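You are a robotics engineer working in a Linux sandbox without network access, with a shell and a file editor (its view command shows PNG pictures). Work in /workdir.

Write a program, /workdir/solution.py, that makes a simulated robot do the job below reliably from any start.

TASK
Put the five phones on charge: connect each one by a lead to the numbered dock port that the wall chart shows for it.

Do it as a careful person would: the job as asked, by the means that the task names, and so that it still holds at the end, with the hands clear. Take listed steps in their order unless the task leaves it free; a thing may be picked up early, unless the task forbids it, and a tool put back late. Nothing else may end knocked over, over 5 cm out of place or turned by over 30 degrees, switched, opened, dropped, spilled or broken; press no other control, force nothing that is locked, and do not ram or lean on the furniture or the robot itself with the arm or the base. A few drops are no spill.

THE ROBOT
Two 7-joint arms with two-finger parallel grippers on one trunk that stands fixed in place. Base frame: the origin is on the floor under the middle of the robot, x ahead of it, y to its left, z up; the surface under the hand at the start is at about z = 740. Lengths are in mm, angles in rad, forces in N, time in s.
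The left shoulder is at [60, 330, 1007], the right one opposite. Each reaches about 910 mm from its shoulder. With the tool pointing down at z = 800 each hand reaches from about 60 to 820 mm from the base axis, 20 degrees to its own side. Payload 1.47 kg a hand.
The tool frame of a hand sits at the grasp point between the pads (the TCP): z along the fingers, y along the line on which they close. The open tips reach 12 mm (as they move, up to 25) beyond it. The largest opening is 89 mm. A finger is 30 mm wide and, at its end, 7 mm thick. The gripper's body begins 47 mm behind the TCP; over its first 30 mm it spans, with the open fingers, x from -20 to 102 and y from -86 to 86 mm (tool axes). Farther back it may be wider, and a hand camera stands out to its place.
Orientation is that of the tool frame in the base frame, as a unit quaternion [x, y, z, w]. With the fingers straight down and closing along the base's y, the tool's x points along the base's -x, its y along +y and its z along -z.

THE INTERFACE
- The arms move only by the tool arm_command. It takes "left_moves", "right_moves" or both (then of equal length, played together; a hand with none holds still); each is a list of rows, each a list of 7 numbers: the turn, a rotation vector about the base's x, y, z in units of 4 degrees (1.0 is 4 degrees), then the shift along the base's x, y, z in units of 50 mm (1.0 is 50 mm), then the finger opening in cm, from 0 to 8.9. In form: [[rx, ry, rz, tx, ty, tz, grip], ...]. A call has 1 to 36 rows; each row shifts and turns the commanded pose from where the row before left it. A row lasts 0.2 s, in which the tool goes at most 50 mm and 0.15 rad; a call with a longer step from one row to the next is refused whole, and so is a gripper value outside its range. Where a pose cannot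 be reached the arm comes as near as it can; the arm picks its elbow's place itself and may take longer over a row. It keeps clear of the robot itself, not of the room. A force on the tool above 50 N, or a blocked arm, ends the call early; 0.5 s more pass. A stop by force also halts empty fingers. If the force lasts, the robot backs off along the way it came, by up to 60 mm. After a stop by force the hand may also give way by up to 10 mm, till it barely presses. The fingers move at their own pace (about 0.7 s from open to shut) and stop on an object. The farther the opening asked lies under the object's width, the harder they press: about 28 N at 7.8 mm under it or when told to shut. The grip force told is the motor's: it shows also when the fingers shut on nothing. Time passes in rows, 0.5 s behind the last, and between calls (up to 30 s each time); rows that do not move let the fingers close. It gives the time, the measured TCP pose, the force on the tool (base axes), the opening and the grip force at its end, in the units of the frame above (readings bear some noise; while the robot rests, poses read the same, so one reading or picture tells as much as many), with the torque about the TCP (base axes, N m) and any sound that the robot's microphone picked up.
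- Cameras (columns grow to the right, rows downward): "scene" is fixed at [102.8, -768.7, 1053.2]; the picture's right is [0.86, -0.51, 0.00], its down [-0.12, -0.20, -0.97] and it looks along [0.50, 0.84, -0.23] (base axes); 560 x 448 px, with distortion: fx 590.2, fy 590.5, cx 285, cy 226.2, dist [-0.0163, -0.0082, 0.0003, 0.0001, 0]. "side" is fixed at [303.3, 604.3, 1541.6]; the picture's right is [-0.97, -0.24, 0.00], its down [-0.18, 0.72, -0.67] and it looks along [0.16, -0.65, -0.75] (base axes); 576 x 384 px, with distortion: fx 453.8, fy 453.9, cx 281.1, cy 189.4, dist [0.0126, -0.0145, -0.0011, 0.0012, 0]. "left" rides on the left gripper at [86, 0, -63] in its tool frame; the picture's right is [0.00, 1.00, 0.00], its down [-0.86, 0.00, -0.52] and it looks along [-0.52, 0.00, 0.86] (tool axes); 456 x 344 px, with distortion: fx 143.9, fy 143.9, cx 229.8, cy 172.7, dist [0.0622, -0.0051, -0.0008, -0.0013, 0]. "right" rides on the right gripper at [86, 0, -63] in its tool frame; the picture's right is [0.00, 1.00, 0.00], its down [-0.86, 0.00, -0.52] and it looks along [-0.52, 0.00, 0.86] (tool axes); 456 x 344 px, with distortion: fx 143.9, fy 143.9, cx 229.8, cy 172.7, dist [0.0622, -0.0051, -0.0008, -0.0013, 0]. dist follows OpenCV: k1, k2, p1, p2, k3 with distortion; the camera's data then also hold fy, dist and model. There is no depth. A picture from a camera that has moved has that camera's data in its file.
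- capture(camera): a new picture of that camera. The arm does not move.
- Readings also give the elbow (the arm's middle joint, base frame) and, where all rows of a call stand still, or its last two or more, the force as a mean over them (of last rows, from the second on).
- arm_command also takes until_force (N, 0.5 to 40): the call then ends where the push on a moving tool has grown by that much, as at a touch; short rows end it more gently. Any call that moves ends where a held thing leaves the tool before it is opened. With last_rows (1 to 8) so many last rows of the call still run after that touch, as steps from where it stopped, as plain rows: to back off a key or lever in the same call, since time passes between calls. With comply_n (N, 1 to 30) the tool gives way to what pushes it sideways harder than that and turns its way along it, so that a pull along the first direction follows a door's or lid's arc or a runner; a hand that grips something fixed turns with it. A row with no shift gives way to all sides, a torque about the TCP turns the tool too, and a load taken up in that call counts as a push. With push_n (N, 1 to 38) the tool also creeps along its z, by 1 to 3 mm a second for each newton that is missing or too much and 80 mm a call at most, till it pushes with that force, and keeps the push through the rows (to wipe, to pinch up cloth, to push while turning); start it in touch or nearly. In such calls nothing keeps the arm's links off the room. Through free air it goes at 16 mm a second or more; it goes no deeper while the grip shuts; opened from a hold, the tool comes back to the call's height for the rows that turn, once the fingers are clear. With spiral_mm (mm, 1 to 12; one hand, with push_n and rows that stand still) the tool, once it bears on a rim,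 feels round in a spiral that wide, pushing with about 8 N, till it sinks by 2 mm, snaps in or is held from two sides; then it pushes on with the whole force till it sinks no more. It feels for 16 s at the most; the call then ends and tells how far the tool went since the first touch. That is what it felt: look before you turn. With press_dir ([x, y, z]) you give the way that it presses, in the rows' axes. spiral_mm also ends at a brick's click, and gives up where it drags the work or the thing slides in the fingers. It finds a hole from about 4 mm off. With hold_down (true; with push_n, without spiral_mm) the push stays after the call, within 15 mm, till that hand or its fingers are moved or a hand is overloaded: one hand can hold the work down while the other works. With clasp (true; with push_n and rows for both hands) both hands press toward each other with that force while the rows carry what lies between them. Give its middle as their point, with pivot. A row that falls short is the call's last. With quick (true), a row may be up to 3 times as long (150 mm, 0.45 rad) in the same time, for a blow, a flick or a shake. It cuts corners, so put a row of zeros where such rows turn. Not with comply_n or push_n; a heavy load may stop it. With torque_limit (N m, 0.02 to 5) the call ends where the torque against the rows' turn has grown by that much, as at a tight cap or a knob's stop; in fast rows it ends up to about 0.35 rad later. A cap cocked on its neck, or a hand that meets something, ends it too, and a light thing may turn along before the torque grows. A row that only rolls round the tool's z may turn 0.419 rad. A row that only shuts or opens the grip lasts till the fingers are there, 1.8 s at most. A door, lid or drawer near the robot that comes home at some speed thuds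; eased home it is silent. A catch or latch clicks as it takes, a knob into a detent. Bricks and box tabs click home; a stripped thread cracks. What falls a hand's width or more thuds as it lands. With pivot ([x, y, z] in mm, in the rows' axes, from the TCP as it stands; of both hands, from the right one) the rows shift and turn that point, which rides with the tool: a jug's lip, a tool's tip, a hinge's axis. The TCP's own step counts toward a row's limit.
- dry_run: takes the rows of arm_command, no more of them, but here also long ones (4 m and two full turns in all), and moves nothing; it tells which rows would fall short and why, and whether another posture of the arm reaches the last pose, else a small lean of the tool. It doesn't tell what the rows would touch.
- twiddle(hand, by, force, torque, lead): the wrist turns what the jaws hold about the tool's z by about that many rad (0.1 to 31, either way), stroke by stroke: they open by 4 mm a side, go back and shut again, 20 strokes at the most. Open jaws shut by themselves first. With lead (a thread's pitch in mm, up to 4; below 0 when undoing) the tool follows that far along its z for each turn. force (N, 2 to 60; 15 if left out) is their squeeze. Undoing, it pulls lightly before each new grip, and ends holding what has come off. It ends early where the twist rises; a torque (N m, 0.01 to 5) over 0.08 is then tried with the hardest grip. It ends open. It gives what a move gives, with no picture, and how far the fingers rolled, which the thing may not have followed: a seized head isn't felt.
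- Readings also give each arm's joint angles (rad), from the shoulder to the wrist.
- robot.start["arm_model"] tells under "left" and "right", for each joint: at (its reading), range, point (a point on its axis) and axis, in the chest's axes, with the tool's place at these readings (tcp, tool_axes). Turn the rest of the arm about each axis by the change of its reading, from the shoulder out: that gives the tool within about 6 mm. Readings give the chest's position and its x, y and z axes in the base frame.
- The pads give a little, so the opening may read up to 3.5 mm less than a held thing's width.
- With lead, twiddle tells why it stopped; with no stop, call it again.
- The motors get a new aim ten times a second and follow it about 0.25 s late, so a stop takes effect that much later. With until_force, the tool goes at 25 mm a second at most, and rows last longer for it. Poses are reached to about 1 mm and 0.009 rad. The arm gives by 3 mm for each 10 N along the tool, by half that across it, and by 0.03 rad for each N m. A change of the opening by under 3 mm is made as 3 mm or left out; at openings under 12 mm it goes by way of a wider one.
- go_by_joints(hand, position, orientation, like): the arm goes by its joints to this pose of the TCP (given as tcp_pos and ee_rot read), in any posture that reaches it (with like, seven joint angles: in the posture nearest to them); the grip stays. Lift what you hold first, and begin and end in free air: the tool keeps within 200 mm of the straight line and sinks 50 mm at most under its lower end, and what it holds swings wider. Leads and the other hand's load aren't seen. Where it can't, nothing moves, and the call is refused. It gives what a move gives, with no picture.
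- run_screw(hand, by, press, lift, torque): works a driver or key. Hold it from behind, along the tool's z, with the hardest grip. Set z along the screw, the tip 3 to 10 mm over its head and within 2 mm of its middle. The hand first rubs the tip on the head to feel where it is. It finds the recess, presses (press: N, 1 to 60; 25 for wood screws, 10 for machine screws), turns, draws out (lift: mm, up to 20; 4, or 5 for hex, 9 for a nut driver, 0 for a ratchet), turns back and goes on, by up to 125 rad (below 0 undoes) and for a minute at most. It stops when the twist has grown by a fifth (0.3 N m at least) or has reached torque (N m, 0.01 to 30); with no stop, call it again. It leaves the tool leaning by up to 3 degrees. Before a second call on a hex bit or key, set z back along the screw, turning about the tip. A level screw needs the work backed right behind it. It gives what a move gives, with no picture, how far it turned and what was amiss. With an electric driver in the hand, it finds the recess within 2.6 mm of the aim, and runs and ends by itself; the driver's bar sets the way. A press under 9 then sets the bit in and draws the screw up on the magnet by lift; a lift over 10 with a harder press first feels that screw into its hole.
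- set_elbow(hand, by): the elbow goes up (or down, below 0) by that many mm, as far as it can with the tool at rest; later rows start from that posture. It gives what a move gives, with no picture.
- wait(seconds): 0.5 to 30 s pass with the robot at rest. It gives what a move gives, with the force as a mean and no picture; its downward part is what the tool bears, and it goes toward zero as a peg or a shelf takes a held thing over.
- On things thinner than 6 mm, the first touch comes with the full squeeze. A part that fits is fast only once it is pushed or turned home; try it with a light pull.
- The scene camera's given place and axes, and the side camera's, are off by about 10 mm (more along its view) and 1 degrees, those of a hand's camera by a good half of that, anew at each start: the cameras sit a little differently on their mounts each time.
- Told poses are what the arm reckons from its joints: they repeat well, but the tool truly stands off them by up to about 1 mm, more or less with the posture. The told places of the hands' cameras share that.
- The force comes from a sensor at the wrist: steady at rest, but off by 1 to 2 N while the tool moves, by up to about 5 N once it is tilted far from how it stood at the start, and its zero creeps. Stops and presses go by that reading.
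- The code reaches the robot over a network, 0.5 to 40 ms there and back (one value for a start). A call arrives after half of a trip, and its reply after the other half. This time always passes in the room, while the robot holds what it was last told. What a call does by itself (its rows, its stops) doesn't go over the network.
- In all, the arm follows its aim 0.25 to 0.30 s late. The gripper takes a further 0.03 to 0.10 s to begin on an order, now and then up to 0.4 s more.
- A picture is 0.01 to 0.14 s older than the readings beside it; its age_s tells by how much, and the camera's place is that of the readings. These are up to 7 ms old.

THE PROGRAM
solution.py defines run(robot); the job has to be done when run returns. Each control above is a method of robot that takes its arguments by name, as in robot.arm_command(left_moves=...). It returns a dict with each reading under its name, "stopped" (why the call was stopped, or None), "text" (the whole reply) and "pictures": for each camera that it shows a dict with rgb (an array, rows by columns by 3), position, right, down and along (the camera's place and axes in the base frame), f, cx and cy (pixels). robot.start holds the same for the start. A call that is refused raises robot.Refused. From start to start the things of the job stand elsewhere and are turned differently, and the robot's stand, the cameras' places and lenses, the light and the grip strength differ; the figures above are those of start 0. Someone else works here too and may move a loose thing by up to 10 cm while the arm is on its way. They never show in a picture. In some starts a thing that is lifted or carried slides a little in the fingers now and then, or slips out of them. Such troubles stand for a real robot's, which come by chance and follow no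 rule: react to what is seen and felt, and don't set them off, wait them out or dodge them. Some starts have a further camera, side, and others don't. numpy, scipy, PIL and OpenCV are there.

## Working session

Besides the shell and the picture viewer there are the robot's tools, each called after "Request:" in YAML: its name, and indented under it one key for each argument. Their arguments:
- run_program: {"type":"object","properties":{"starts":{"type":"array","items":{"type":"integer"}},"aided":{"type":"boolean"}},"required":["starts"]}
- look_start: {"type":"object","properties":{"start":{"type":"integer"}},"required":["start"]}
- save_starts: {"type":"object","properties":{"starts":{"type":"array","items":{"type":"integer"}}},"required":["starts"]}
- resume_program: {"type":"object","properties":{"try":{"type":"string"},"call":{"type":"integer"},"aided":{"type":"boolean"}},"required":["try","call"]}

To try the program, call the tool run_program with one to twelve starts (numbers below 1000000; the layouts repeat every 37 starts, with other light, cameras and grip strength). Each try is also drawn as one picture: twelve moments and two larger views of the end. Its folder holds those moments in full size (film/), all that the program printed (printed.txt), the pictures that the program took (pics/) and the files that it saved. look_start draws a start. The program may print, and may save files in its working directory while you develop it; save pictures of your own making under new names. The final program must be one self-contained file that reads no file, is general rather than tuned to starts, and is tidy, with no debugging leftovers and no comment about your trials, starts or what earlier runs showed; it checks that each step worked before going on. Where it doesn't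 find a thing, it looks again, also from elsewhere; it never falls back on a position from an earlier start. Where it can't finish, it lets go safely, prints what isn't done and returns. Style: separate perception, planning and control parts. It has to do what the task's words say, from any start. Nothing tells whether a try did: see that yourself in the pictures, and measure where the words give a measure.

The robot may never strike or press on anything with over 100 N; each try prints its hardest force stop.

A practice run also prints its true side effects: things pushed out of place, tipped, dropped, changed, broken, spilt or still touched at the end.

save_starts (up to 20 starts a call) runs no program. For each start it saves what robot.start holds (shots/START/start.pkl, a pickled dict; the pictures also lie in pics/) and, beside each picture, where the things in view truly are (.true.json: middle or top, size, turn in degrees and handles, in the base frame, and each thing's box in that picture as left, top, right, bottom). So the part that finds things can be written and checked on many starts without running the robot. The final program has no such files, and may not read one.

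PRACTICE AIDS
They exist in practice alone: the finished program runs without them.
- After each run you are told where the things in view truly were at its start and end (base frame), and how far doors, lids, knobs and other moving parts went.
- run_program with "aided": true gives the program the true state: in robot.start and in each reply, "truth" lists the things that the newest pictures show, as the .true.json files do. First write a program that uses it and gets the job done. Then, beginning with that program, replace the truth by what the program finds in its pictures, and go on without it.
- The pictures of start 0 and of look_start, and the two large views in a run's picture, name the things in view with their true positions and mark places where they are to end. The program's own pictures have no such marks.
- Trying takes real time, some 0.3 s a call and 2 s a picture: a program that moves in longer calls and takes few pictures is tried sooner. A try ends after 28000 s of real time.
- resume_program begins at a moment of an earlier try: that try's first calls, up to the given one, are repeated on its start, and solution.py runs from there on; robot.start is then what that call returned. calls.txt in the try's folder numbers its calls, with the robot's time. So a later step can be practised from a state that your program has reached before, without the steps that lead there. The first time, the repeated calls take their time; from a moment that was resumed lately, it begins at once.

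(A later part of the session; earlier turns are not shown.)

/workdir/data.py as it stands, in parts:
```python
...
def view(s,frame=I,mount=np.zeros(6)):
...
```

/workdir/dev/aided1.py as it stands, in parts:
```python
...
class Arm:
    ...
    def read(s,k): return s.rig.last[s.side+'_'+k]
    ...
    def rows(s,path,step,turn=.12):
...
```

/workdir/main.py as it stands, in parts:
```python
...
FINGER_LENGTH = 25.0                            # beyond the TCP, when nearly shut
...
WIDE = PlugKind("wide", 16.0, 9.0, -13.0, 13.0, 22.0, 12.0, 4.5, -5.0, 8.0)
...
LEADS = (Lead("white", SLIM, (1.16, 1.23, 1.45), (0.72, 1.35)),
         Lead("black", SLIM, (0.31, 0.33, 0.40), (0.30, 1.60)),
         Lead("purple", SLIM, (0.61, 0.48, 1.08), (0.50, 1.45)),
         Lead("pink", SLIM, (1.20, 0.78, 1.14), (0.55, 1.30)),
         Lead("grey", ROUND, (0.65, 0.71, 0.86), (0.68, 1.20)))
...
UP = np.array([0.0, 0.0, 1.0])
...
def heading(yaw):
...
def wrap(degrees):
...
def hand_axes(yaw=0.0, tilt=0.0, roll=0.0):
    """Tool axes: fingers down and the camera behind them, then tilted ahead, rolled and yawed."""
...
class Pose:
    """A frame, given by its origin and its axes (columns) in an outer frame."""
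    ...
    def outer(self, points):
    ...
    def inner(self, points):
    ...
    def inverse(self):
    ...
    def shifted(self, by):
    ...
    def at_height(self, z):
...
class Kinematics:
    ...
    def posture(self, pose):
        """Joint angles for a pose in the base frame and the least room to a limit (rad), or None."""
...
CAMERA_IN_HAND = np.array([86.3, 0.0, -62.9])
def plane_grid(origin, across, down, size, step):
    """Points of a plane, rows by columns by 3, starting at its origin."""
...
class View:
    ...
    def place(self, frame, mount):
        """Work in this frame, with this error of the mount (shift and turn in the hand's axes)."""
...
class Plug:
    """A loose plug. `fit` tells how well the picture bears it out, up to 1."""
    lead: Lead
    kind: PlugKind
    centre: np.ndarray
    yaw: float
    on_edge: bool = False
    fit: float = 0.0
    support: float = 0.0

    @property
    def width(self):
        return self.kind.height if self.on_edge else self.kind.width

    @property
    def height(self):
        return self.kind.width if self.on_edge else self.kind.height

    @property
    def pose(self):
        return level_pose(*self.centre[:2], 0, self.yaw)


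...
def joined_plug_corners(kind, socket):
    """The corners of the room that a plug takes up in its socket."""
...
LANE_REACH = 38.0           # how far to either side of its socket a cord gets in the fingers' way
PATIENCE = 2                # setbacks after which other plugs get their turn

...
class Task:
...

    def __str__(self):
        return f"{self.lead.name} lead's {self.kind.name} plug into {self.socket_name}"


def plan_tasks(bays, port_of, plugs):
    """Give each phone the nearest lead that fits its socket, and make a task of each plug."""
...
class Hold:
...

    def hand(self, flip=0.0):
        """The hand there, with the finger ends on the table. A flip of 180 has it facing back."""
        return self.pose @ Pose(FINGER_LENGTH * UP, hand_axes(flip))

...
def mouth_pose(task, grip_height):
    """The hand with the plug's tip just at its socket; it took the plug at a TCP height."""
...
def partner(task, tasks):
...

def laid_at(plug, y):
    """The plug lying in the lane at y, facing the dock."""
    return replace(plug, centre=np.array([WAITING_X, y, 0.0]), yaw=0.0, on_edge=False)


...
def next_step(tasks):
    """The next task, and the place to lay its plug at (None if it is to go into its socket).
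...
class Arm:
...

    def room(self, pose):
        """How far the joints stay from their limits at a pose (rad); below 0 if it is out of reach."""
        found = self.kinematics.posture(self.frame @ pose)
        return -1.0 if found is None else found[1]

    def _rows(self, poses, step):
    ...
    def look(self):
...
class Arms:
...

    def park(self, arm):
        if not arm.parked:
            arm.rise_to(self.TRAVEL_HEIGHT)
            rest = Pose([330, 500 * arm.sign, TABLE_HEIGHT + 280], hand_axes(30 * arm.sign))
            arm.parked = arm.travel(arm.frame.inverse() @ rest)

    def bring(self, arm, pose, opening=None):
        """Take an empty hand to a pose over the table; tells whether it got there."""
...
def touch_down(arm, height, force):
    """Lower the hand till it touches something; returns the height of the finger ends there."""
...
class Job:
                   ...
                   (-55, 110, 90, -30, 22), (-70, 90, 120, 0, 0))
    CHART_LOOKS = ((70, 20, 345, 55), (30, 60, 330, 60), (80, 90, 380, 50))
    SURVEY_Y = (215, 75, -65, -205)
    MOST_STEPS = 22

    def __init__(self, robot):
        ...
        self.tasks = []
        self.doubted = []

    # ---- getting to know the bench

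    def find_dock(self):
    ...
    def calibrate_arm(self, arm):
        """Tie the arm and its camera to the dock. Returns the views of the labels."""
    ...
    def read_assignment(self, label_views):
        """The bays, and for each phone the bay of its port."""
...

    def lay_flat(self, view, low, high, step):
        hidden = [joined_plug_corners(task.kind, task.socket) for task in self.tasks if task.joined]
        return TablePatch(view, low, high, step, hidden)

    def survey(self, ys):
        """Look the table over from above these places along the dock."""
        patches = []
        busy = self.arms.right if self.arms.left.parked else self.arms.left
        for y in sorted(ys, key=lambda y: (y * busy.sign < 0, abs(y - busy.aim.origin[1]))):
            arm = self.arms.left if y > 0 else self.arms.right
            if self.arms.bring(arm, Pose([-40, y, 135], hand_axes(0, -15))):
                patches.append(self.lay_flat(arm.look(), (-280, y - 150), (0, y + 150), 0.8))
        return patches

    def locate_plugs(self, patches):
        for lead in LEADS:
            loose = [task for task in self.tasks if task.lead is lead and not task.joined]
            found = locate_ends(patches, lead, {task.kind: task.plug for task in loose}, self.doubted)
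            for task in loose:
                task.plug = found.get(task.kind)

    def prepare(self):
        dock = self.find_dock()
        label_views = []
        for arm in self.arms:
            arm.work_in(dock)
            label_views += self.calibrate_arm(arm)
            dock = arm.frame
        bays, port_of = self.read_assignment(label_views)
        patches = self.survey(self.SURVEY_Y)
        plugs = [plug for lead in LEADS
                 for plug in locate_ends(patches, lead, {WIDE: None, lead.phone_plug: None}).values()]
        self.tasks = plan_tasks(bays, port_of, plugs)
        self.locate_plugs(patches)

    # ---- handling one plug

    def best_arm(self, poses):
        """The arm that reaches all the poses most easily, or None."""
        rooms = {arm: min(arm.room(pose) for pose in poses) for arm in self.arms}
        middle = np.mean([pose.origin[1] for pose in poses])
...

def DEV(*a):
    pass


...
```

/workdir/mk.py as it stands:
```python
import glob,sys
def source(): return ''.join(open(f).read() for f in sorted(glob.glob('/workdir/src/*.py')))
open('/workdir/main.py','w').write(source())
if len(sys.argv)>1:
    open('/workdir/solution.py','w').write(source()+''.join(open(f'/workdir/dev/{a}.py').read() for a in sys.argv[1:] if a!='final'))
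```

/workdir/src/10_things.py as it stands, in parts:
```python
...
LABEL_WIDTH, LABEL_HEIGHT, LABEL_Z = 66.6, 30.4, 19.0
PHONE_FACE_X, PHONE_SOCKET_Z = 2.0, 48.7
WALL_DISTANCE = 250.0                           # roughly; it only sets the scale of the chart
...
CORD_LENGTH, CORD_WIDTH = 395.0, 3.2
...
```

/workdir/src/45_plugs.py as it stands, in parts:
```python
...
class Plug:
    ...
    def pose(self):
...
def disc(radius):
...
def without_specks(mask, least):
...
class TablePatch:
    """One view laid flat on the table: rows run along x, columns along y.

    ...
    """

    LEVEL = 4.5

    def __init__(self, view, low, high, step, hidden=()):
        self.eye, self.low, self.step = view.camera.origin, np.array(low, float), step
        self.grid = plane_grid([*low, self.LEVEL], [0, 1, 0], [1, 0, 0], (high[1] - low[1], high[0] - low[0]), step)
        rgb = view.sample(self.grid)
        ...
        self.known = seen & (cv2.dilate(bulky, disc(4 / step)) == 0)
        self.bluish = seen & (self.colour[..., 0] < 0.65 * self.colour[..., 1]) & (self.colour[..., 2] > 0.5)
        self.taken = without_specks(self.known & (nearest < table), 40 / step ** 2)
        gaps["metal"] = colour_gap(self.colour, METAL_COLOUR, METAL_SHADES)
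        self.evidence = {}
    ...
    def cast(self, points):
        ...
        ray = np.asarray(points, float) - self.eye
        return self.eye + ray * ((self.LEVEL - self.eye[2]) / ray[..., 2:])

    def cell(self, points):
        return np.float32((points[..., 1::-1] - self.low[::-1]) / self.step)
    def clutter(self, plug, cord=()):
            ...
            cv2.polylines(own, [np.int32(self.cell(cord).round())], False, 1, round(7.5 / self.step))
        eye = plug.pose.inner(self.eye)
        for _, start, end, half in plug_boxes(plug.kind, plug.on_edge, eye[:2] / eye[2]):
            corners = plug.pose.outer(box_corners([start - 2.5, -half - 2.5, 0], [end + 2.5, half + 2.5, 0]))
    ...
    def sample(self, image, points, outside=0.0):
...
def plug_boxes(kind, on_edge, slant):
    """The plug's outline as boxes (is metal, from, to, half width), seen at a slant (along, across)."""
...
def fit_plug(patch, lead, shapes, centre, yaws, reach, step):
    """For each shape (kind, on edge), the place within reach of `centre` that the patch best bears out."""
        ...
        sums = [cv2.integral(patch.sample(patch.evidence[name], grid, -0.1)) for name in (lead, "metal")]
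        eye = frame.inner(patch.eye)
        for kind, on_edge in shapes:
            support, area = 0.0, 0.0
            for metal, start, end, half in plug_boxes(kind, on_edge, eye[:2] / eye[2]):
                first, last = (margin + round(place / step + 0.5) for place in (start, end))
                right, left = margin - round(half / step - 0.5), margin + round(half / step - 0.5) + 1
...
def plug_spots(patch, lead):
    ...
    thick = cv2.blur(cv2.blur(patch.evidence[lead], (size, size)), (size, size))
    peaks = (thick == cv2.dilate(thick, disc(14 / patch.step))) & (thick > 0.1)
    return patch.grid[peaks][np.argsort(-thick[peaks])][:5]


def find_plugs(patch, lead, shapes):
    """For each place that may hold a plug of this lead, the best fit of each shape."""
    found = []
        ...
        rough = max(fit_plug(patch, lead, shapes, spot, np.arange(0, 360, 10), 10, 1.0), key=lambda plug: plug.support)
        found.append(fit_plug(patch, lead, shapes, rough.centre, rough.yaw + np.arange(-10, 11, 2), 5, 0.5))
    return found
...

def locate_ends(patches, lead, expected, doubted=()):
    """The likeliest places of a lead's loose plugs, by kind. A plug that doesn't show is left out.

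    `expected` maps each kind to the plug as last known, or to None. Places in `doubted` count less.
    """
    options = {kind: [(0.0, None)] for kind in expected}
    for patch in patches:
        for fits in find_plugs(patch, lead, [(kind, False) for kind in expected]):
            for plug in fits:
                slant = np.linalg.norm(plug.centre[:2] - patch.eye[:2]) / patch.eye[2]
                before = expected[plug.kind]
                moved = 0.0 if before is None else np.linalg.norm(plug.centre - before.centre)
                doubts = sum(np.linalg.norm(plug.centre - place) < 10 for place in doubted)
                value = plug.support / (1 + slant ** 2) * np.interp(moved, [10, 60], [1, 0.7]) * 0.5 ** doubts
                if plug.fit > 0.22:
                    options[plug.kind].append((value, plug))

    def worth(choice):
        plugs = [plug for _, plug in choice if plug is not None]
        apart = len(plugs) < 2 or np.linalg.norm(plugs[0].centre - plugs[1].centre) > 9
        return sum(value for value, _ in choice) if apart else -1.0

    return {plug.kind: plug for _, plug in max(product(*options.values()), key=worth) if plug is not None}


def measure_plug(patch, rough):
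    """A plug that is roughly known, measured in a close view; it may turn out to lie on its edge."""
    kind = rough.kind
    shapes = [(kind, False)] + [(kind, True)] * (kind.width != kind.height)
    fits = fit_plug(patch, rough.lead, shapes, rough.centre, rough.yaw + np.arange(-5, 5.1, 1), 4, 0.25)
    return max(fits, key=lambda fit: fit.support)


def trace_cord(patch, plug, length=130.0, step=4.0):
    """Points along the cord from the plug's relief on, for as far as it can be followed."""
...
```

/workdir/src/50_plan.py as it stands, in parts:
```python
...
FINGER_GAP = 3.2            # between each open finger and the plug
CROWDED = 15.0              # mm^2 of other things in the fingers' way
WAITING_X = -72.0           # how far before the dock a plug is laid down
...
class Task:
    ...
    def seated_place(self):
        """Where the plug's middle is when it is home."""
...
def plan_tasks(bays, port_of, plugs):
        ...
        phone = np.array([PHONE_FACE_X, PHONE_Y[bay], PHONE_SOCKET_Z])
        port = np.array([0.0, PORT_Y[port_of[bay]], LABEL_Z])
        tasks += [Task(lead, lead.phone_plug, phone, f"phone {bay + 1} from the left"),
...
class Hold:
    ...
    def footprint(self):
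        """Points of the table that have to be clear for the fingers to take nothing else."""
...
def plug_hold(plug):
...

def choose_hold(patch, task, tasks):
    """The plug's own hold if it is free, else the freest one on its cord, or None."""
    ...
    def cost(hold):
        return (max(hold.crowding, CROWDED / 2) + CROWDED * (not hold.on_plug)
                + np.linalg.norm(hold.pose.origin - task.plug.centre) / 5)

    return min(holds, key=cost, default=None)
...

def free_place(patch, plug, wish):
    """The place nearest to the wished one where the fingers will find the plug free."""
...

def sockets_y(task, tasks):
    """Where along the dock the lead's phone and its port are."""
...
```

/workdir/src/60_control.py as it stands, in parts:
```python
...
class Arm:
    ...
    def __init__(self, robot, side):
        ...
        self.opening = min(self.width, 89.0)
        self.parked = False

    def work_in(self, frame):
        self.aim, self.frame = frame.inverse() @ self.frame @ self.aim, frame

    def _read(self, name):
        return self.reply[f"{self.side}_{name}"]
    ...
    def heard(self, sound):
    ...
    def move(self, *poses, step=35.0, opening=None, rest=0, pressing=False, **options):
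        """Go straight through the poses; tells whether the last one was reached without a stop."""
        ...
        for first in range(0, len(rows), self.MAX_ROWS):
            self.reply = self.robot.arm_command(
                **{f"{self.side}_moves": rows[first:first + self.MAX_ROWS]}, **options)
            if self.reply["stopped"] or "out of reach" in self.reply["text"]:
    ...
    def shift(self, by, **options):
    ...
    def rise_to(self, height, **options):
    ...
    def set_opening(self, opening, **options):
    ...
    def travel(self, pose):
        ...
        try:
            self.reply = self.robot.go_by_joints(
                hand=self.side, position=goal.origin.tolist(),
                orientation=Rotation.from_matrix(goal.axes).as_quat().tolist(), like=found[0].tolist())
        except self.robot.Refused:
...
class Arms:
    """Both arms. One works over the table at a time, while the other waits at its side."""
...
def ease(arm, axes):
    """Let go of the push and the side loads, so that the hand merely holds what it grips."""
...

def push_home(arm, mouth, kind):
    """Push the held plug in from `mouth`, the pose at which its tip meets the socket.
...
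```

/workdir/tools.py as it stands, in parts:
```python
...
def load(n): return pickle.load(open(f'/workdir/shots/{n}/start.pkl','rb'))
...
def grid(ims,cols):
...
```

```bash
cd /workdir && python - <<'E'
def sub(f,*pairs):
    s=open(f).read()
    for a,b in zip(pairs[::2],pairs[1::2]):
        assert s.count(a)==1,(f,a,s.count(a))
        s=s.replace(a,b)
    open(f,'w').write(s)
open('ed.py','w').write('''def sub(f,*pairs):
    f='/workdir/src/'+f if '/' not in f else f
    s=open(f).read()
    for a,b in zip(pairs[::2],pairs[1::2]):
        assert s.count(a)==1,(f,a,s.count(a))
        s=s.replace(a,b)
    open(f,'w').write(s)
def between(f,a,b,new):
    f='/workdir/src/'+f
    s=open(f).read(); i=s.index(a); j=s.index(b,i) if b else len(s)
    open(f,'w').write(s[:i]+new+s[j:])
''')
E
python - <<'E'
from ed import *
sub('10_things.py',"PHONE_FACE_X, PHONE_SOCKET_Z = 2.0, 48.7","PORT_Z, PHONE_FACE_X, PHONE_SOCKET_Z = 19.6, 2.0, 48.9")
sub('45_plugs.py',
'''    LEVEL = 4.5

    def __init__(self, view, low, high, step, hidden=()):
        self.eye, self.low, self.step = view.camera.origin, np.array(low, float), step
        self.grid = plane_grid([*low, self.LEVEL],''','''    def __init__(self, view, low, high, step, hidden=(), level=4.5):
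        self.eye, self.low, self.step, self.level = view.camera.origin, np.array(low, float), step, level
        self.grid = plane_grid([*low, level],''',
"((self.LEVEL - self.eye[2])","((self.level - self.eye[2])",
'''        self.bluish = seen & (self.colour[..., 0] < 0.65 * self.colour[..., 1]) & (self.colour[..., 2] > 0.5)
''','''        bluish = seen & (self.colour[..., 0] < 0.65 * self.colour[..., 1]) & (self.colour[..., 2] > 0.5)
        self.bottle = self.grid[cv2.erode(np.uint8(bluish), disc(2 / step)) > 0][::10]
''',
'''        eye = plug.pose.inner(self.eye)
        for _, start, end, half in plug_boxes(plug.kind, plug.on_edge, eye[:2] / eye[2]):''','''        for _, start, end, half in plug_boxes(plug.kind, plug.on_edge, self.slant(plug.pose)):''',
'''    def cell(self, points):''','''    def slant(self, pose):
        """How obliquely the camera sees a place, along and across its heading."""
        return pose.inner(self.eye)[:2] / (self.eye[2] - self.level)

    def cell(self, points):''',
'''        eye = frame.inner(patch.eye)
''','',
"plug_boxes(kind, on_edge, eye[:2] / eye[2]):\n                first","plug_boxes(kind, on_edge, patch.slant(frame)):\n                first",
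'''    peaks = (thick == cv2.dilate(thick, disc(14 / patch.step))) & (thick > 0.1)
    return patch.grid[peaks][np.argsort(-thick[peaks])][:5]
''','''    spots = []
    while len(spots) < 5 and thick.max() > 0.1:
        spots.append(patch.grid[np.unravel_index(thick.argmax(), thick.shape)])
        thick[np.linalg.norm(patch.grid - spots[-1], axis=-1) < 18] = -1
    return spots
''')
between('45_plugs.py','def locate_ends(','def measure_plug(','''def locate_ends(patches, lead, expected, doubted=()):
    """The likeliest places of a lead's loose plugs, by kind. A plug that doesn't show is left out.

    `expected` maps each kind to the plug as last known, or to None. Places in `doubted` count less.
    """
    options = {kind: [(0.0, None)] for kind in expected}
    for patch in patches if expected else ():
        for plug in find_plugs(patch, lead, [(kind, False) for kind in expected]):
            before = expected[plug.kind]
            moved = 0.0 if before is None else np.linalg.norm(plug.centre - before.centre)
            doubts = sum(np.linalg.norm(plug.centre - place) < 12 for place in doubted)
            value = plug.support * np.interp(moved, [10, 60], [1, 0.7]) * 0.5 ** doubts
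            if plug.fit > 0.22 and doubts < 3:
                options[plug.kind].append((value / (1 + (patch.slant(plug.pose) ** 2).sum()), plug))

    def worth(choice):
        plugs = [plug for _, plug in choice if plug is not None]
        apart = np.linalg.norm(plugs[0].centre - plugs[1].centre) if len(plugs) == 2 else 50.0
        return sum(value for value, _ in choice) * np.interp(apart, [9, 10, 250, CORD_LENGTH], [0, 1, 1, 0.7])

    return {plug.kind: plug for _, plug in max(product(*options.values()), key=worth) if plug is not None}


def measure_joint(view, lead, kind, seated_place):
    """How far a plug stands out of its socket, or None if it isn't there."""
    patch = TablePatch(view, seated_place[:2] - [110, 90], seated_place[:2] + [30, 90], 0.5, level=seated_place[2])
    plug, = fit_plug(patch, lead, [(kind, False)], seated_place - [6, 0, 0], np.arange(-6, 7, 2), 10, 0.25)
    out, aside = seated_place[:2] - plug.centre[:2]
    print("JOINT", lead.name, kind.name, round(out, 1), round(aside, 1), round(plug.fit, 2))
    return float(out) if plug.fit > 0.2 and abs(aside) < 4 and out < kind.travel + 2 else None


''')
sub('45_plugs.py','''    """For each place that may hold a plug of this lead, the best fit of each shape."""''','''    """The best fit of each shape, at each place that may hold a plug of this lead."""''',
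"found.append(fit_plug(patch, lead, shapes, rough.centre, rough.yaw + np.arange(-10, 11, 2), 5, 0.5))","found += fit_plug(patch, lead, shapes, rough.centre, rough.yaw + np.arange(-10, 11, 2), 5, 0.5)")
sub('50_plan.py',"PORT_Y[port_of[bay]], LABEL_Z","PORT_Y[port_of[bay]], PORT_Z",
'''        return (max(hold.crowding, CROWDED / 2) + CROWDED * (not hold.on_plug)
                + np.linalg.norm(hold.pose.origin - task.plug.centre) / 5)
''','''        if hold.on_plug:
            return 0.0 if hold.crowding < CROWDED else 40 + hold.crowding
        return max(hold.crowding, CROWDED / 2) + np.linalg.norm(hold.pose.origin - task.plug.centre) / 5
''',
'''def choose_hold(''','''def hits_bottle(hand, bottle):
    """Whether the camera, behind a low hand, would come too near these points of the spray bottle."""
    camera = hand.outer([CAMERA_IN_HAND[0], 0, 0])
    return bool((np.linalg.norm(bottle[:, :2] - camera[:2], axis=1) < 42).any())


def choose_hold(''')
between('50_plan.py','def free_place(','def sockets_y(','''def free_place(patch, plug, wish, dragged):
    """The place nearest to the wished one where the fingers will find the plug free.

    A plug that is dragged doesn't get over other cords, so its own has to lie clear of them there.
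    """
    clutter = patch.clutter(plug, trace_cord(patch, plug))
    room = cv2.distanceTransform(np.uint8(~clutter), cv2.DIST_L2, 5) * patch.step
    others = without_specks(clutter & (patch.evidence[plug.lead] < 0), 40 / patch.step ** 2)
    trail = plane_grid([-95, -9, 0], [0, 1, 0], [1, 0, 0], (20, 80), 2.0)

    def cost(place):
        clear = patch.sample(room, plug_hold(place).footprint()[::3, ::3], outside=10.0)
        crossed = patch.sample(others, place.pose.outer(trail)).mean() if dragged else 0.0
        return (np.linalg.norm((place.centre - wish.centre) * [0.6, 1, 0]) / 10 + 80 * crossed
                + np.interp(clear.min(), [0, 10], [7, 0]) + 15 * np.interp(clear, [0, 6], [1, 0]).mean())

    return min((replace(wish, centre=np.array([x, wish.centre[1] + dy, 0.0]))
                for x, dy in product(WAITING_X + np.arange(-90, 11, 10), range(-64, 65, 4))), key=cost)


''')
sub('60_control.py','''        self.parked = False

    def work_in''','''        self.parked = False
        self.heard_pop = False

    def work_in''',
'''    def _read(self, name):''','''    def _call(self, control, **arguments):
        self.reply = control(**arguments)
        self.heard_pop |= self.heard("pop")

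    def _read(self, name):''',
'''            self.reply = self.robot.arm_command(
                **{f"{self.side}_moves": rows[first:first + self.MAX_ROWS]}, **options)''','''            self._call(self.robot.arm_command, **{f"{self.side}_moves": rows[first:first + self.MAX_ROWS]}, **options)''',
'''            self.reply = self.robot.go_by_joints(
                hand=self.side, position=goal.origin.tolist(),
                orientation=Rotation''','''            self._call(self.robot.go_by_joints, hand=self.side, position=goal.origin.tolist(),
                       orientation=Rotation''')
between('60_control.py','def push_home(',None,'''def push_home(arm, mouth, kind, depth=-3.0):
    """Push the held plug in, from `depth` on. At `mouth` its tip just meets the socket.

    The hand gives way to side loads. Returns "home", or else "rim" or "jammed" with the hand drawn back.
    """
    start = mouth.shifted([depth, 0, 0])
    arm.move(start, step=5, rest=2)
    zero, felt, touch = arm.force, np.zeros(3), np.inf
    for stroke in (4,) + (3,) * 13:
        arm.shift([stroke, 0.35 * felt[1], 0.22 * felt[2]], step=1.5, rest=2, pressing=True)
        felt, depth = arm.force - zero, arm.pose.origin[0] - mouth.origin[0]
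        if arm.heard("snap"):
            ease(arm, mouth.axes)
            return "home"
        touch = min(touch, depth) if -felt[0] > 2.5 else touch
        at_rim = depth - touch < 1.6 and depth < kind.travel - 2
        if -felt[0] > (19 if at_rim else 38) or depth > kind.travel + 5 or arm.width < kind.width - 4:
            break
    ease(arm, mouth.axes)
    arm.move(Pose([start.origin[0], *arm.aim.origin[1:]], start.axes), step=2, until_force=12)
    return "rim" if at_rim else "jammed"


def let_go(arm):
    """Open the fingers just enough, and draw them up without lifting a cord that clings to them."""
    arm.set_opening(max(arm.width + 2 * FINGER_GAP, 13.0) if arm.opening == 0 else arm.opening)
    arm.shift([-1, 0, 0])
    for wider in (0, 6, 6):
        if arm.rise_to(Arms.CLEAR_HEIGHT + 5, step=5, until_force=5, opening=arm.opening + wider):
            return
''')
E
grep -n "CAMERA_IN_HAND\|def release" src/*.py | head
```

```text
src/30_view.py:6:CAMERA_IN_HAND = np.array([86.3, 0.0, -62.9])
src/30_view.py:34:        self.camera = self.hand @ Pose(CAMERA_IN_HAND + mount[:3], tweak @ self.told_axes)
src/50_plan.py:102:    camera = hand.outer([CAMERA_IN_HAND[0], 0, 0])
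src/70_job.py:140:    def release(self, arm):
```

```bash
cd /workdir && python - <<'E'
from ed import *
between('60_control.py','def let_go(',None,'''def let_go(arm):
    """Open the fingers just enough and draw them back, without lifting a cord that clings to them."""
    arm.set_opening(max(arm.width + 2 * FINGER_GAP, 13.0) if arm.opening == 0 else arm.opening)
    back = -arm.aim.axes[:, 2]
    clear = arm.aim.shifted(back * (Arms.CLEAR_HEIGHT + 5 - arm.aim.origin[2]) / back[2] - [3, 0, 0])
    for wider in (0, 6, 6):
        if arm.move(clear, step=5, until_force=5, opening=arm.opening + wider):
            return


def lay_down(arm, hand, lift):
    """Bring what the hand holds low over the table to a new pose, and let go. Returns where that was."""
    height = FINGER_LENGTH + lift
    above = max(arm.aim.origin[2], height)
    arm.move(arm.aim.at_height(above), hand.at_height(above), step=6, until_force=7)
    touch_down(arm, FINGER_LENGTH, 2.5)
    reached = arm.pose
    let_go(arm)
    return reached
''')
sub('60_control.py','''    def room(self, pose):
        """How far the joints stay from their limits at a pose (rad); below 0 if it is out of reach."""
        found = self.kinematics.posture(self.frame @ pose)
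        return -1.0 if found is None else found[1]
''','''    def room(self, poses):
        """How far the joints stay from their limits along the poses (rad); below 0 if out of reach."""
        found = [self.kinematics.posture(self.frame @ pose) for pose in poses]
        if None in found or any(np.abs(one[0] - two[0]).max() > 2.8 for one, two in zip(found, found[1:])):
            return -1.0
        return min(room for _, room in found)
''','''    def park(self, arm):''','''    @property
    def busy(self):
        return self.right if self.left.parked else self.left

    def best_for(self, *poses):
        """The arm that goes through the poses most easily, or None."""
        rooms = {arm: arm.room(poses) for arm in self}
        middle = np.mean([pose.origin[1] for pose in poses])
        arm = max(rooms, key=lambda arm: min(rooms[arm], 0.3) + arm.sign * middle / 2000)
        return arm if rooms[arm] > 0.03 else None

    def park(self, arm):''','''    height = FINGER_LENGTH + lift
    above = max(arm.aim.origin[2], height)
''','''    above = max(arm.aim.origin[2], FINGER_LENGTH + lift)
''')
sub('50_plan.py','''def laid_at(plug, y):
    """The plug lying in the lane at y, facing the dock."""
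    return replace(plug, centre=np.array([WAITING_X, y, 0.0]), yaw=0.0, on_edge=False)
''','''def laid_at(plug, y, x=WAITING_X):
    """The plug lying in the lane at y, turned towards the dock as far as a wrist can at one go."""
    return replace(plug, centre=np.array([x, y, 0.0]), yaw=plug.yaw - np.clip(plug.yaw, -MOST_TURN, MOST_TURN))


def carried(plug, hand_before, hand_after):
    """The plug after a hand has moved it."""
    pose = hand_after @ hand_before.inverse() @ plug.pose
    yaw = float(np.degrees(np.arctan2(pose.axes[1, 0], pose.axes[0, 0])))
    return replace(plug, centre=pose.origin * [1, 1, 0], yaw=yaw, on_edge=False)
''','''PATIENCE = 2 ''','''MOST_TURN = 100.0
PATIENCE = 2 ''',
'''    def hand(self, flip=0.0):
        """The hand there, with the finger ends on the table. A flip of 180 has it facing back."""
        return self.pose @ Pose(FINGER_LENGTH * UP, hand_axes(flip))''','''    def hand(self, flip=0.0, roll=0.0):
        """The hand there, with the finger ends on the table. A flip of 180 has it facing back."""
        return self.pose @ Pose(FINGER_LENGTH * UP, hand_axes(flip, 0, roll))''')
sub('70_job.py','''    SURVEY_Y = (215, 75, -65, -205)
    MOST_STEPS = 22
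''','''    SURVEY_ROWS = ((-40, (215, 75, -65, -205)), (-130, (290, 150, 10, -130, -260)), (15, (285, 145, 5, -135, -250)))
    AIMS = ((0, 0), (0, 1.4), (1.4, 0.7), (-1.4, 0.7), (0, 2.8), (0, -1.4), (2.8, 0), (-2.8, 0))
    MOST_STEPS = 32
''','''        self.doubted = []

    # ---- getting''','''        self.doubted = []
        self.bottle = np.zeros((0, 3))

    # ---- getting''')
between('70_job.py','    def lay_flat(','def DEV(','''    def lay_flat(self, view, low, high, step):
        hidden = [joined_plug_corners(task.kind, task.socket) for task in self.tasks if task.joined]
        patch = TablePatch(view, low, high, step, hidden)
        self.bottle = np.r_[self.bottle, patch.bottle]
        return patch

    def in_passing(self, things, y_of):
        """Things along the dock, in the order that takes the fewest changes of arm."""
        busy = self.arms.busy
        return sorted(things, key=lambda thing: (y_of(thing) * busy.sign < 0, abs(y_of(thing) - busy.aim.origin[1])))

    def survey(self, x, ys):
        """Look the table over from above a row of places along the dock."""
        patches = []
        for y in self.in_passing(ys, float):
            arm = self.arms.left if y > 0 else self.arms.right
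            if self.arms.bring(arm, Pose([x, y, 135], hand_axes(0, -15))):
                patches.append(self.lay_flat(arm.look(), (-280, y - 150), (0, y + 150), 0.8))
        return patches

    def locate(self, patches, lead):
        """The lead's loose plugs by kind, as far as the patches show them."""
        loose = {task.kind: task.plug for task in self.tasks if task.lead is lead and not task.joined}
        others = [task.plug.centre for task in self.tasks if task.lead is not lead and task.plug is not None]
        return locate_ends(patches, lead, loose, self.doubted + others)

    def update_plugs(self, patches):
        for lead in LEADS:
            found = self.locate(patches, lead)
            for task in self.tasks:
                if task.lead is lead:
                    task.plug = found.get(task.kind)

    def search(self):
        """Find the loose plugs anew, and look from further places while any is missing."""
        patches = []
        for row in self.SURVEY_ROWS:
            patches += self.survey(*row)
            self.update_plugs(patches)
            if not any(task.lost for task in self.tasks):
                return

    def prepare(self):
        dock = self.find_dock()
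        label_views = []
        for arm in self.arms:
            arm.work_in(dock)
            label_views += self.calibrate_arm(arm)
            dock = arm.frame
        bays, port_of = self.read_assignment(label_views)
        patches = self.survey(*self.SURVEY_ROWS[0])
        plugs = [plug for lead in LEADS
                 for plug in locate_ends(patches, lead, {WIDE: None, lead.phone_plug: None}).values()]
        self.tasks = plan_tasks(bays, port_of, plugs)
        self.update_plugs(patches)
        if any(task.lost for task in self.tasks):
            self.search()

    # ---- handling one plug

    def inspect(self, task):
        """Look straight down at the plug and measure it anew. Returns the patch, or None."""
        for _ in range(3):
            expected, other = task.plug, partner(task, self.tasks)
            yaw = float(np.clip(wrap(2 * expected.yaw) / 2, -40, 40))
            over = Pose(expected.centre + 45 * heading(yaw) + 105 * UP, hand_axes(yaw, -12))
            arm = self.arms.best_for(over, mouth_pose(task, FINGER_LENGTH)) or self.arms.best_for(over)
            if arm is None or not self.arms.bring(arm, over, opening=plug_hold(expected).opening):
                return None
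            patch = self.lay_flat(arm.look(), expected.centre[:2] - 130, expected.centre[:2] + 130, 0.5)
            found = self.locate([patch], task.lead)
            if task.kind not in found:
                return None
            task.plug = measure_plug(patch, found[task.kind])
            if other.kind in found and found[other.kind].fit > 0.45:
                other.plug = found[other.kind]
            if np.linalg.norm(task.plug.centre - expected.centre) < 30:
                return patch
        return None

    def grip(self, arm, hand, opening):
        """Shut the fingers at a pose on the table. Returns how far above it they came to rest."""
        if not self.arms.bring(arm, hand.at_height(Arms.CLEAR_HEIGHT), opening=opening):
            return np.inf
        rest = touch_down(arm, FINGER_LENGTH, 3.0)
        if rest < 8.0:
            arm.shift(0.7 * UP)
            arm.set_opening(0)
        return rest

    def insert(self, arm, task):
        """Carry the held plug to its socket and push it home. Tells whether it went in."""
        mouth = mouth_pose(task, arm.pose.origin[2])
        near = mouth.shifted([-14, 0, 0])
        if not arm.move(arm.aim.at_height(88), mouth.shifted([-30, 0, 0]).at_height(88), near,
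                        step=5, rest=1, until_force=12):
            return False
        DEV("pre", arm, task)
        for dy, dz in self.AIMS:
            if arm.width < task.kind.width - 4:
                return False
            outcome = push_home(arm, mouth.shifted([0, dy, dz]), task.kind)
            if outcome != "rim":
                break
        print("SEATED" if outcome == "home" else "PUSH " + outcome, task, (dy, dz), arm.pose.origin - mouth.origin)
        if outcome != "home":
            arm.move(near, step=5)
        return outcome == "home"

    def connect(self, arm, task, hold):
        """Take the plug and put it into its socket. Tells whether it went in."""
        rest = self.grip(arm, hold.hand(), hold.opening)
        print("GRIP", task, "rest", round(rest, 1), "width", arm.width, "crowding", round(hold.crowding))
        taken = arm.pose
        if rest < 2.2 and abs(arm.width - task.kind.width) < 1.8:
            task.joined = self.insert(arm, task)
        if task.joined or arm.opening > 0 or arm.width < 2:
            let_go(arm)
        else:
            lane = task.plug.centre[1] if rest >= 2.2 else arm.aim.origin[1]
            task.plug = carried(task.plug, taken, lay_down(arm, plug_hold(laid_at(task.plug, lane)).hand(), 5))
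        if task.joined:
            task.plug, self.doubted = None, []
        return task.joined

    def relay(self, task, hold, place):
        """Move the plug to another place on the table. Tells whether the fingers got hold of it."""
        goal = replace(hold, pose=place.pose @ task.plug.pose.inverse() @ hold.pose)
        low, high = sorted((task.plug.centre[1], place.centre[1]))
        lift = max([12.0] + [other.socket[2] + 8 for other in self.tasks
                             if other.joined and low + 20 < other.socket[1] < high - 20])
        roll = (40.0 if task.shifts % 2 else -40.0) if task.plug.on_edge and hold.clean else 0.0
        for flip in (0.0, 180.0):
            hands = hold.hand(flip), goal.hand(flip, roll)
            arm = self.arms.best_for(*hands)
            if arm is None or any(hits_bottle(hand, self.bottle) for hand in hands):
                continue
            rest = self.grip(arm, hands[0], hold.opening)
            print("RELAY", "to", place.centre, "" if hold.on_plug else f"CORD {hold.pose.origin}", "FLIP" * int(flip > 0),
                  "rest", round(rest, 1), "width", arm.width, "crowding", round(hold.crowding))
            if arm.opening > 0 or arm.width < 1:
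                let_go(arm)
                return False
            task.plug = carried(task.plug, arm.pose, lay_down(arm, hands[1], lift if hold.clean else 5.0))
            return True
        return False

    def take_step(self, task, place):
        """Connect the plug, or lay it at a place. Tells whether all went as planned."""
        expected = task.plug
        patch = self.inspect(task)
        DEV("inspect", self.arms.left, task, patch)
        if patch is None:
            self.doubted.append(expected.centre)
            return False
        plug, hold = task.plug, choose_hold(patch, task, self.tasks)
        if hold is None:
            return False
        if (place is None and hold.clean and not plug.on_edge and abs(plug.yaw) < MOST_TURN
                and not hits_bottle(hold.hand(), self.bottle)):
            arm = self.arms.best_for(hold.hand(), mouth_pose(task, FINGER_LENGTH))
            if arm is not None:
                return self.connect(arm, task, hold)
        y = task.socket[1] if place is None else place.centre[1]
        if place is None or not hold.clean:
            y = plug.centre[1] + np.clip(y - plug.centre[1], -40, 40)
        task.shifts += hold.clean
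        task.setbacks += not hold.clean
        wish = laid_at(plug, y) if hold.clean else laid_at(plug, y, np.clip(plug.centre[0] - 15, -130, WAITING_X))
        return self.relay(task, hold, free_place(patch, plug, wish, dragged=not hold.clean))

    # ---- checking the work

    def look_at_joint(self, task):
        """How far the plug is seen to stand out of its socket, or None if it doesn't show there."""
        for x, aside in ((55, 0), (40, 30), (40, -30)):
            over = Pose([x, task.socket[1] + aside, 110], hand_axes(0, -12))
            arm = self.arms.best_for(over)
            if arm is not None and self.arms.bring(arm, over):
                out = measure_joint(arm.look(), task.lead, task.kind, task.seated_place)
                if out is not None:
                    return out
        return None

    def press_in(self, task, out):
        """Feel for a plug that stands out of its socket and push it in. Tells whether it was there."""
        hand = mouth_pose(task, FINGER_LENGTH + 1.5).shifted([task.kind.travel - out, 0, 0])
        arm = self.arms.best_for(hand)
        if arm is None or not self.arms.bring(arm, hand.at_height(105), opening=task.kind.width + 2 * FINGER_GAP):
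            return False
        if arm.move(hand, step=4, until_force=4):
            arm.set_opening(0)
        there = abs(arm.width - task.kind.width) < 1.8
        print("PRESS", task, out, arm.width)
        if there:
            arm.shift([out + 14, 0, 0], step=0.8, until_force=26, pressing=True)
            ease(arm, hand.axes)
        let_go(arm)
        return there

    def check_joints(self):
        """Tells whether every plug that went in is still home. Those that have left are sought anew."""
        for arm in self.arms:
            arm.heard_pop = False
        sound = True
        for task in self.in_passing([task for task in self.tasks if task.joined], lambda task: task.socket[1]):
            out = self.look_at_joint(task)
            if out is None or out > 2.5:
                sound = False
                task.joined = self.press_in(task, out or 0.0) or out is not None
        if any(task.lost for task in self.tasks):
            self.search()
        return sound

    def connect_all(self):
        rounds = 0
        for _ in range(self.MOST_STEPS):
            if any(arm.heard_pop for arm in self.arms):
                self.check_joints()
            DEV("state", self)
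            task, place = next_step(self.tasks)
            if task is not None:
                print("TASK", task, place and place.centre)
                if not self.take_step(task, place):
                    task.setbacks += 1
                    self.search()
            elif rounds == 3 or self.check_joints() and all(task.joined for task in self.tasks):
                return
            else:
                rounds += 1


''')
sub('50_plan.py','''    def __str__(self):''','''    @property
    def lost(self):
        return not self.joined and self.plug is None

    def __str__(self):''','''    @property
    def opening(self):''','''    @property
    def clean(self):
        return self.on_plug and self.crowding < CROWDED

    @property
    def opening(self):''',"return 0.0 if hold.crowding < CROWDED else","return 0.0 if hold.clean else")
E
python mk.py dbg wrap && python t_plan.py | head -2 && python -m pyflakes main.py; python - <<'E'
import pickle
s=pickle.load(open('/workdir/shots/0/start.pkl','rb'))
print(s['arm_model']['left']['range'])
E
```

```text
0 15 whw312 whS blw208 blS blw104 puW puS piw0 piS piw-104 grW grR piW blW whW    281 229 181 131 36 -15 -65 -119 -142 -196
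1 15 whw312 whS blw208 blS blw104 puW puS piw0 piS piw-104 grW grR piW blW whW    237 184 164 112 62 8 -54 -108 -193 -244
[[-3.05433, 3.05433], [-2.02458, 2.05949], [-3.05433, 3.05433], [-0.05236, 3.15905], [-3.05433, 3.05433], [-1.65806, 3.10669], [-3.05433, 3.05433]]
python3.13: No module named pyflakes
```

Request:
run_program:
  starts: [2,21,22,10,24,26]
  aided: true

```text
start 2: the program ran to its end; ended at 790 s after 465 calls; force stops 0; side effects: none; picture: runs/015_start2/film.png
truly, at the start (base frame, mm): white charging lead middle [310.0, 102.0, 743.0]; wide white plug middle [422.0, 154.0, 744.0], turned -77.0 degrees; slim white plug middle [421.0, 99.0, 744.0], turned -81.0 degrees; black charging lead middle [272.0, 35.0, 743.0]; wide black plug middle [389.0, 37.0, 744.0], turned -100.0 degrees; slim black plug middle [379.0, -16.0, 744.0], turned -105.0 degrees; purple charging lead middle [336.0, -72.0, 743.0]; wide purple plug middle [444.0, -26.0, 744.0], turned -76.0 degrees; slim purple plug middle [453.0, -80.0, 744.0], turned -80.0 degrees; pink charging lead middle [273.0, -130.0, 743.0]; wide pink plug middle [382.0, -155.0, 745.0], turned -124.0 degrees; slim pink plug middle [367.0, -210.0, 744.0], turned -117.0 degrees; grey charging lead middle [257.0, -275.0, 742.0]; wide grey plug middle [375.0, -263.0, 744.0], turned -97.0 degrees; round grey plug middle [372.0, -317.0, 744.0], turned -97.0 degrees; yellow cased phone middle [560.0, -267.0, 789.0], turned -90.0 degrees
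truly, at the end (base frame, mm): white charging lead middle [418.0, 29.0, 761.0]; wide white plug middle [484.0, -7.0, 760.0], turned -90.0 degrees; slim white plug middle [488.0, 149.0, 789.0], turned -89.0 degrees; black charging lead middle [424.0, -74.0, 759.0]; wide black plug middle [484.0, -214.0, 760.0], turned -91.0 degrees; slim black plug middle [488.0, 45.0, 789.0], turned -89.0 degrees; purple charging lead middle [410.0, -37.0, 760.0]; wide purple plug middle [484.0, 97.0, 760.0], turned -88.0 degrees; slim purple plug middle [487.0, -60.0, 788.0], turned -87.0 degrees; pink charging lead middle [415.0, -198.0, 757.0]; wide pink plug middle [483.0, -318.0, 760.0], turned -93.0 degrees; slim pink plug middle [487.0, -163.0, 787.0], turned -90.0 degrees; grey charging lead middle [381.0, -194.0, 753.0]; wide grey plug middle [484.0, -111.0, 760.0], turned -89.0 degrees; round grey plug middle [491.0, -267.0, 789.0], turned -90.0 degrees; white caddy middle [447.0, 367.0, 753.0], turned -90.0 degrees

start 21: the program ran to its end; ended at 1097 s after 622 calls; force stops 0; side effects: none; picture: runs/015_start21/film.png
truly, at the start (base frame, mm): white charging lead middle [347.0, 225.0, 742.0]; wide white plug middle [465.0, 228.0, 744.0], turned -102.0 degrees; slim white plug middle [454.0, 175.0, 744.0], turned -102.0 degrees; black charging lead middle [438.0, 142.0, 743.0]; wide black plug middle [527.0, 213.0, 744.0], turned -61.0 degrees; slim black plug middle [553.0, 166.0, 744.0], turned -61.0 degrees; purple charging lead middle [433.0, 28.0, 743.0]; wide purple plug middle [518.0, 109.0, 744.0], turned -58.0 degrees; slim purple plug middle [545.0, 64.0, 744.0], turned -63.0 degrees; pink charging lead middle [397.0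, -32.0, 743.0]; wide pink plug middle [513.0, -21.0, 745.0], turned -94.0 degrees; slim pink plug middle [507.0, -74.0, 744.0], turned -99.0 degrees; grey charging lead middle [398.0, -231.0, 742.0]; wide grey plug middle [485.0, -152.0, 744.0], turned -61.0 degrees; round grey plug middle [515.0, -197.0, 744.0], turned -61.0 degrees; yellow cased phone middle [660.0, -117.0, 789.0], turned -90.0 degrees
truly, at the end (base frame, mm): white charging lead middle [497.0, 217.0, 765.0]; wide white plug middle [584.0, 143.0, 760.0], turned -90.0 degrees; slim white plug middle [588.0, 299.0, 789.0], turned -89.0 degrees; black charging lead middle [503.0, 56.0, 767.0]; wide black plug middle [574.0, -31.0, 749.0], turned 172.0 degrees; slim black plug middle [587.0, 194.0, 789.0], turned -87.0 degrees; purple charging lead middle [514.0, 110.0, 756.0]; wide purple plug middle [583.0, 246.0, 760.0], turned -86.0 degrees; slim purple plug middle [586.0, 89.0, 788.0], turned -81.0 degrees; pink charging lead middle [511.0, -52.0, 760.0]; wide pink plug middle [584.0, -169.0, 760.0], turned -92.0 degrees; slim pink plug middle [586.0, -16.0, 789.0], turned -81.0 degrees; grey charging lead middle [482.0, -49.0, 753.0]; wide grey plug middle [584.0, 39.0, 760.0], turned -89.0 degrees; round grey plug middle [591.0, -117.0, 789.0], turned -90.0 degrees; swab tube middle [362.0, 533.0, 780.0], turned -90.0 degrees

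start 22: the program ran to its end; ended at 666 s after 372 calls; force stops 0; side effects: none; picture: runs/015_start22/film.png
truly, at the start (base frame, mm): white charging lead middle [259.0, 320.0, 742.0]; wide white plug middle [378.0, 318.0, 744.0], turned -109.0 degrees; slim white plug middle [361.0, 267.0, 744.0], turned -109.0 degrees; black charging lead middle [342.0, 132.0, 742.0]; wide black plug middle [429.0, 213.0, 744.0], turned -60.0 degrees; slim black plug middle [455.0, 165.0, 744.0], turned -62.0 degrees; purple charging lead middle [318.0, 100.0, 744.0]; wide purple plug middle [434.0, 118.0, 745.0], turned -93.0 degrees; slim purple plug middle [430.0, 65.0, 744.0], turned -95.0 degrees; pink charging lead middle [304.0, -55.0, 742.0]; wide pink plug middle [413.0, -30.0, 744.0], turned -81.0 degrees; slim pink plug middle [422.0, -83.0, 744.0], turned -81.0 degrees; grey charging lead middle [263.0, -160.0, 742.0]; wide grey plug middle [363.0, -98.0, 744.0], turned -71.0 degrees; round grey plug middle [384.0, -147.0, 744.0], turned -71.0 degrees; blue cased phone middle [582.0, 299.0, 789.0], turned -90.0 degrees
truly, at the end (base frame, mm): white charging lead middle [393.0, 223.0, 760.0]; wide white plug middle [484.0, 143.0, 760.0], turned -89.0 degrees; slim white plug middle [487.0, 298.0, 789.0], turned -89.0 degrees; black charging lead middle [417.0, 69.0, 763.0]; wide black plug middle [484.0, -65.0, 760.0], turned -91.0 degrees; slim black plug middle [488.0, 195.0, 789.0], turned -89.0 degrees; purple charging lead middle [381.0, 146.0, 758.0]; wide purple plug middle [483.0, 247.0, 760.0], turned -89.0 degrees; slim purple plug middle [487.0, 91.0, 789.0], turned -89.0 degrees; pink charging lead middle [393.0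, -82.0, 756.0]; wide pink plug middle [483.0, -168.0, 760.0], turned -91.0 degrees; slim pink plug middle [488.0, -13.0, 789.0], turned -90.0 degrees; grey charging lead middle [378.0, -43.0, 755.0]; wide grey plug middle [484.0, 39.0, 760.0], turned -90.0 degrees; round grey plug middle [491.0, -117.0, 789.0], turned -90.0 degrees; swab tube middle [262.0, 533.0, 780.0], turned -90.0 degrees

start 10: the program ran to its end; ended at 1005 s after 561 calls; force stops 0; side effects: none; picture: runs/015_start10/film.png
truly, at the start (base frame, mm): white charging lead middle [348.0, 118.0, 743.0]; wide white plug middle [463.0, 141.0, 745.0], turned -91.0 degrees; slim white plug middle [461.0, 92.0, 744.0], turned -91.0 degrees; black charging lead middle [416.0, 121.0, 743.0]; wide black plug middle [530.0, 96.0, 744.0], turned -113.0 degrees; slim black plug middle [508.0, 46.0, 744.0], turned -115.0 degrees; purple charging lead middle [436.0, -43.0, 743.0]; wide purple plug middle [536.0, -15.0, 744.0], turned -68.0 degrees; slim purple plug middle [556.0, -65.0, 744.0], turned -68.0 degrees; pink charging lead middle [367.0, -84.0, 742.0]; wide pink plug middle [473.0, -31.0, 744.0], turned -77.0 degrees; slim pink plug middle [485.0, -84.0, 744.0], turned -77.0 degrees; grey charging lead middle [371.0, -303.0, 742.0]; wide grey plug middle [445.0, -212.0, 744.0], turned -53.0 degrees; round grey plug middle [482.0, -253.0, 744.0], turned -53.0 degrees; screen spray middle [362.0, 267.0, 793.0], turned -90.0 degrees
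truly, at the end (base frame, mm): white charging lead middle [528.0, 72.0, 773.0]; wide white plug middle [522.0, 30.0, 748.0], turned -92.0 degrees; slim white plug middle [587.0, 198.0, 789.0], turned -85.0 degrees; black charging lead middle [525.0, -32.0, 769.0]; wide black plug middle [584.0, -164.0, 760.0], turned -92.0 degrees; slim black plug middle [588.0, 95.0, 788.0], turned -90.0 degrees; purple charging lead middle [481.0, 49.0, 755.0]; wide purple plug middle [583.0, 146.0, 760.0], turned -86.0 degrees; slim purple plug middle [588.0, -9.0, 789.0], turned -89.0 degrees; pink charging lead middle [496.0, -189.0, 752.0]; wide pink plug middle [583.0, -268.0, 760.0], turned -92.0 degrees; slim pink plug middle [587.0, -114.0, 788.0], turned -86.0 degrees; grey charging lead middle [480.0, -161.0, 758.0]; wide grey plug middle [584.0, -61.0, 760.0], turned -89.0 degrees; round grey plug middle [591.0, -217.0, 789.0], turned -89.0 degrees; swab tube middle [362.0, 433.0, 780.0], turned -90.0 degrees

start 24: the program ran to its end; ended at 2167 s after 1381 calls; force stops 0; side effects: none; picture: runs/015_start24/film.png
truly, at the start (base frame, mm): white charging lead middle [303.0, 404.0, 742.0]; wide white plug middle [421.0, 403.0, 744.0], turned -104.0 degrees; slim white plug middle [408.0, 350.0, 744.0], turned -104.0 degrees; black charging lead middle [317.0, 223.0, 742.0]; wide black plug middle [419.0, 281.0, 744.0], turned -74.0 degrees; slim black plug middle [434.0, 229.0, 744.0], turned -74.0 degrees; purple charging lead middle [344.0, 93.0, 743.0]; wide purple plug middle [455.0, 131.0, 744.0], turned -85.0 degrees; slim purple plug middle [461.0, 77.0, 744.0], turned -84.0 degrees; pink charging lead middle [272.0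, 110.0, 742.0]; wide pink plug middle [375.0, 167.0, 744.0], turned -74.0 degrees; slim pink plug middle [390.0, 115.0, 744.0], turned -75.0 degrees; grey charging lead middle [309.0, -84.0, 742.0]; wide grey plug middle [424.0, -59.0, 744.0], turned -91.0 degrees; round grey plug middle [427.0, -113.0, 744.0], turned -91.0 degrees; yellow cased phone middle [560.0, -67.0, 789.0], turned -90.0 degrees
truly, at the end (base frame, mm): white charging lead middle [401.0, 277.0, 762.0]; wide white plug middle [483.0, 192.0, 761.0], turned -89.0 degrees; slim white plug middle [488.0, 349.0, 789.0], turned -90.0 degrees; black charging lead middle [333.0, 123.0, 754.0]; wide black plug middle [300.0, -16.0, 752.0], turned -50.0 degrees; slim black plug middle [486.0, 241.0, 788.0], turned -78.0 degrees; purple charging lead middle [377.0, -36.0, 758.0]; wide purple plug middle [449.0, -132.0, 747.0], turned -108.0 degrees; slim purple plug middle [486.0, 34.0, 788.0], turned -81.0 degrees; pink charging lead middle [379.0, 215.0, 754.0]; wide pink plug middle [484.0, 297.0, 760.0], turned -89.0 degrees; slim pink plug middle [487.0, 141.0, 788.0], turned -92.0 degrees; grey charging lead middle [377.0, 5.0, 757.0]; wide grey plug middle [484.0, 89.0, 760.0], turned -88.0 degrees; round grey plug middle [491.0, -67.0, 789.0], turned -90.0 degrees; dust brush middle [262.0, 530.0, 784.0], turned -90.0 degrees

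start 26: the program ran to its end; ended at 1720 s after 1035 calls; force stops 0; side effects: none; picture: runs/015_start26/film.png
truly, at the start (base frame, mm): white charging lead middle [259.0, 96.0, 742.0]; wide white plug middle [372.0, 129.0, 744.0], turned -87.0 degrees; slim white plug middle [375.0, 75.0, 744.0], turned -87.0 degrees; black charging lead middle [253.0, -88.0, 742.0]; wide black plug middle [370.0, -87.0, 744.0], turned -103.0 degrees; slim black plug middle [358.0, -140.0, 744.0], turned -103.0 degrees; purple charging lead middle [333.0, -108.0, 745.0]; wide purple plug middle [437.0, -57.0, 744.0], turned -77.0 degrees; slim purple plug middle [449.0, -110.0, 744.0], turned -77.0 degrees; pink charging lead middle [327.0, -212.0, 743.0]; wide pink plug middle [439.0, -175.0, 744.0], turned -86.0 degrees; slim pink plug middle [443.0, -229.0, 744.0], turned -86.0 degrees; grey charging lead middle [266.0, -239.0, 742.0]; wide grey plug middle [379.0, -209.0, 744.0], turned -89.0 degrees; round grey plug middle [385.0, -263.0, 744.0], turned -89.0 degrees; blue cased phone middle [582.0, 149.0, 789.0], turned -90.0 degrees
truly, at the end (base frame, mm): white charging lead middle [398.0, 63.0, 777.0]; wide white plug middle [484.0, -7.0, 760.0], turned -88.0 degrees; slim white plug middle [488.0, 149.0, 789.0], turned -89.0 degrees; black charging lead middle [380.0, 3.0, 758.0]; wide black plug middle [484.0, 97.0, 760.0], turned -89.0 degrees; slim black plug middle [488.0, -60.0, 789.0], turned -89.0 degrees; purple charging lead middle [340.0, -275.0, 749.0]; wide purple plug middle [376.0, -199.0, 749.0], turned 95.0 degrees; slim purple plug middle [348.0, -184.0, 750.0], turned -160.0 degrees; pink charging lead middle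 [384.0, -224.0, 759.0]; wide pink plug middle [484.0, -318.0, 761.0], turned -93.0 degrees; slim pink plug middle [486.0, -163.0, 789.0], turned -88.0 degrees; grey charging lead middle [379.0, -197.0, 760.0]; wide grey plug middle [483.0, -112.0, 760.0], turned -86.0 degrees; round grey plug middle [485.0, -266.0, 798.0], turned -91.0 degrees; white caddy middle [447.0, 367.0, 753.0], turned -90.0 degrees
```

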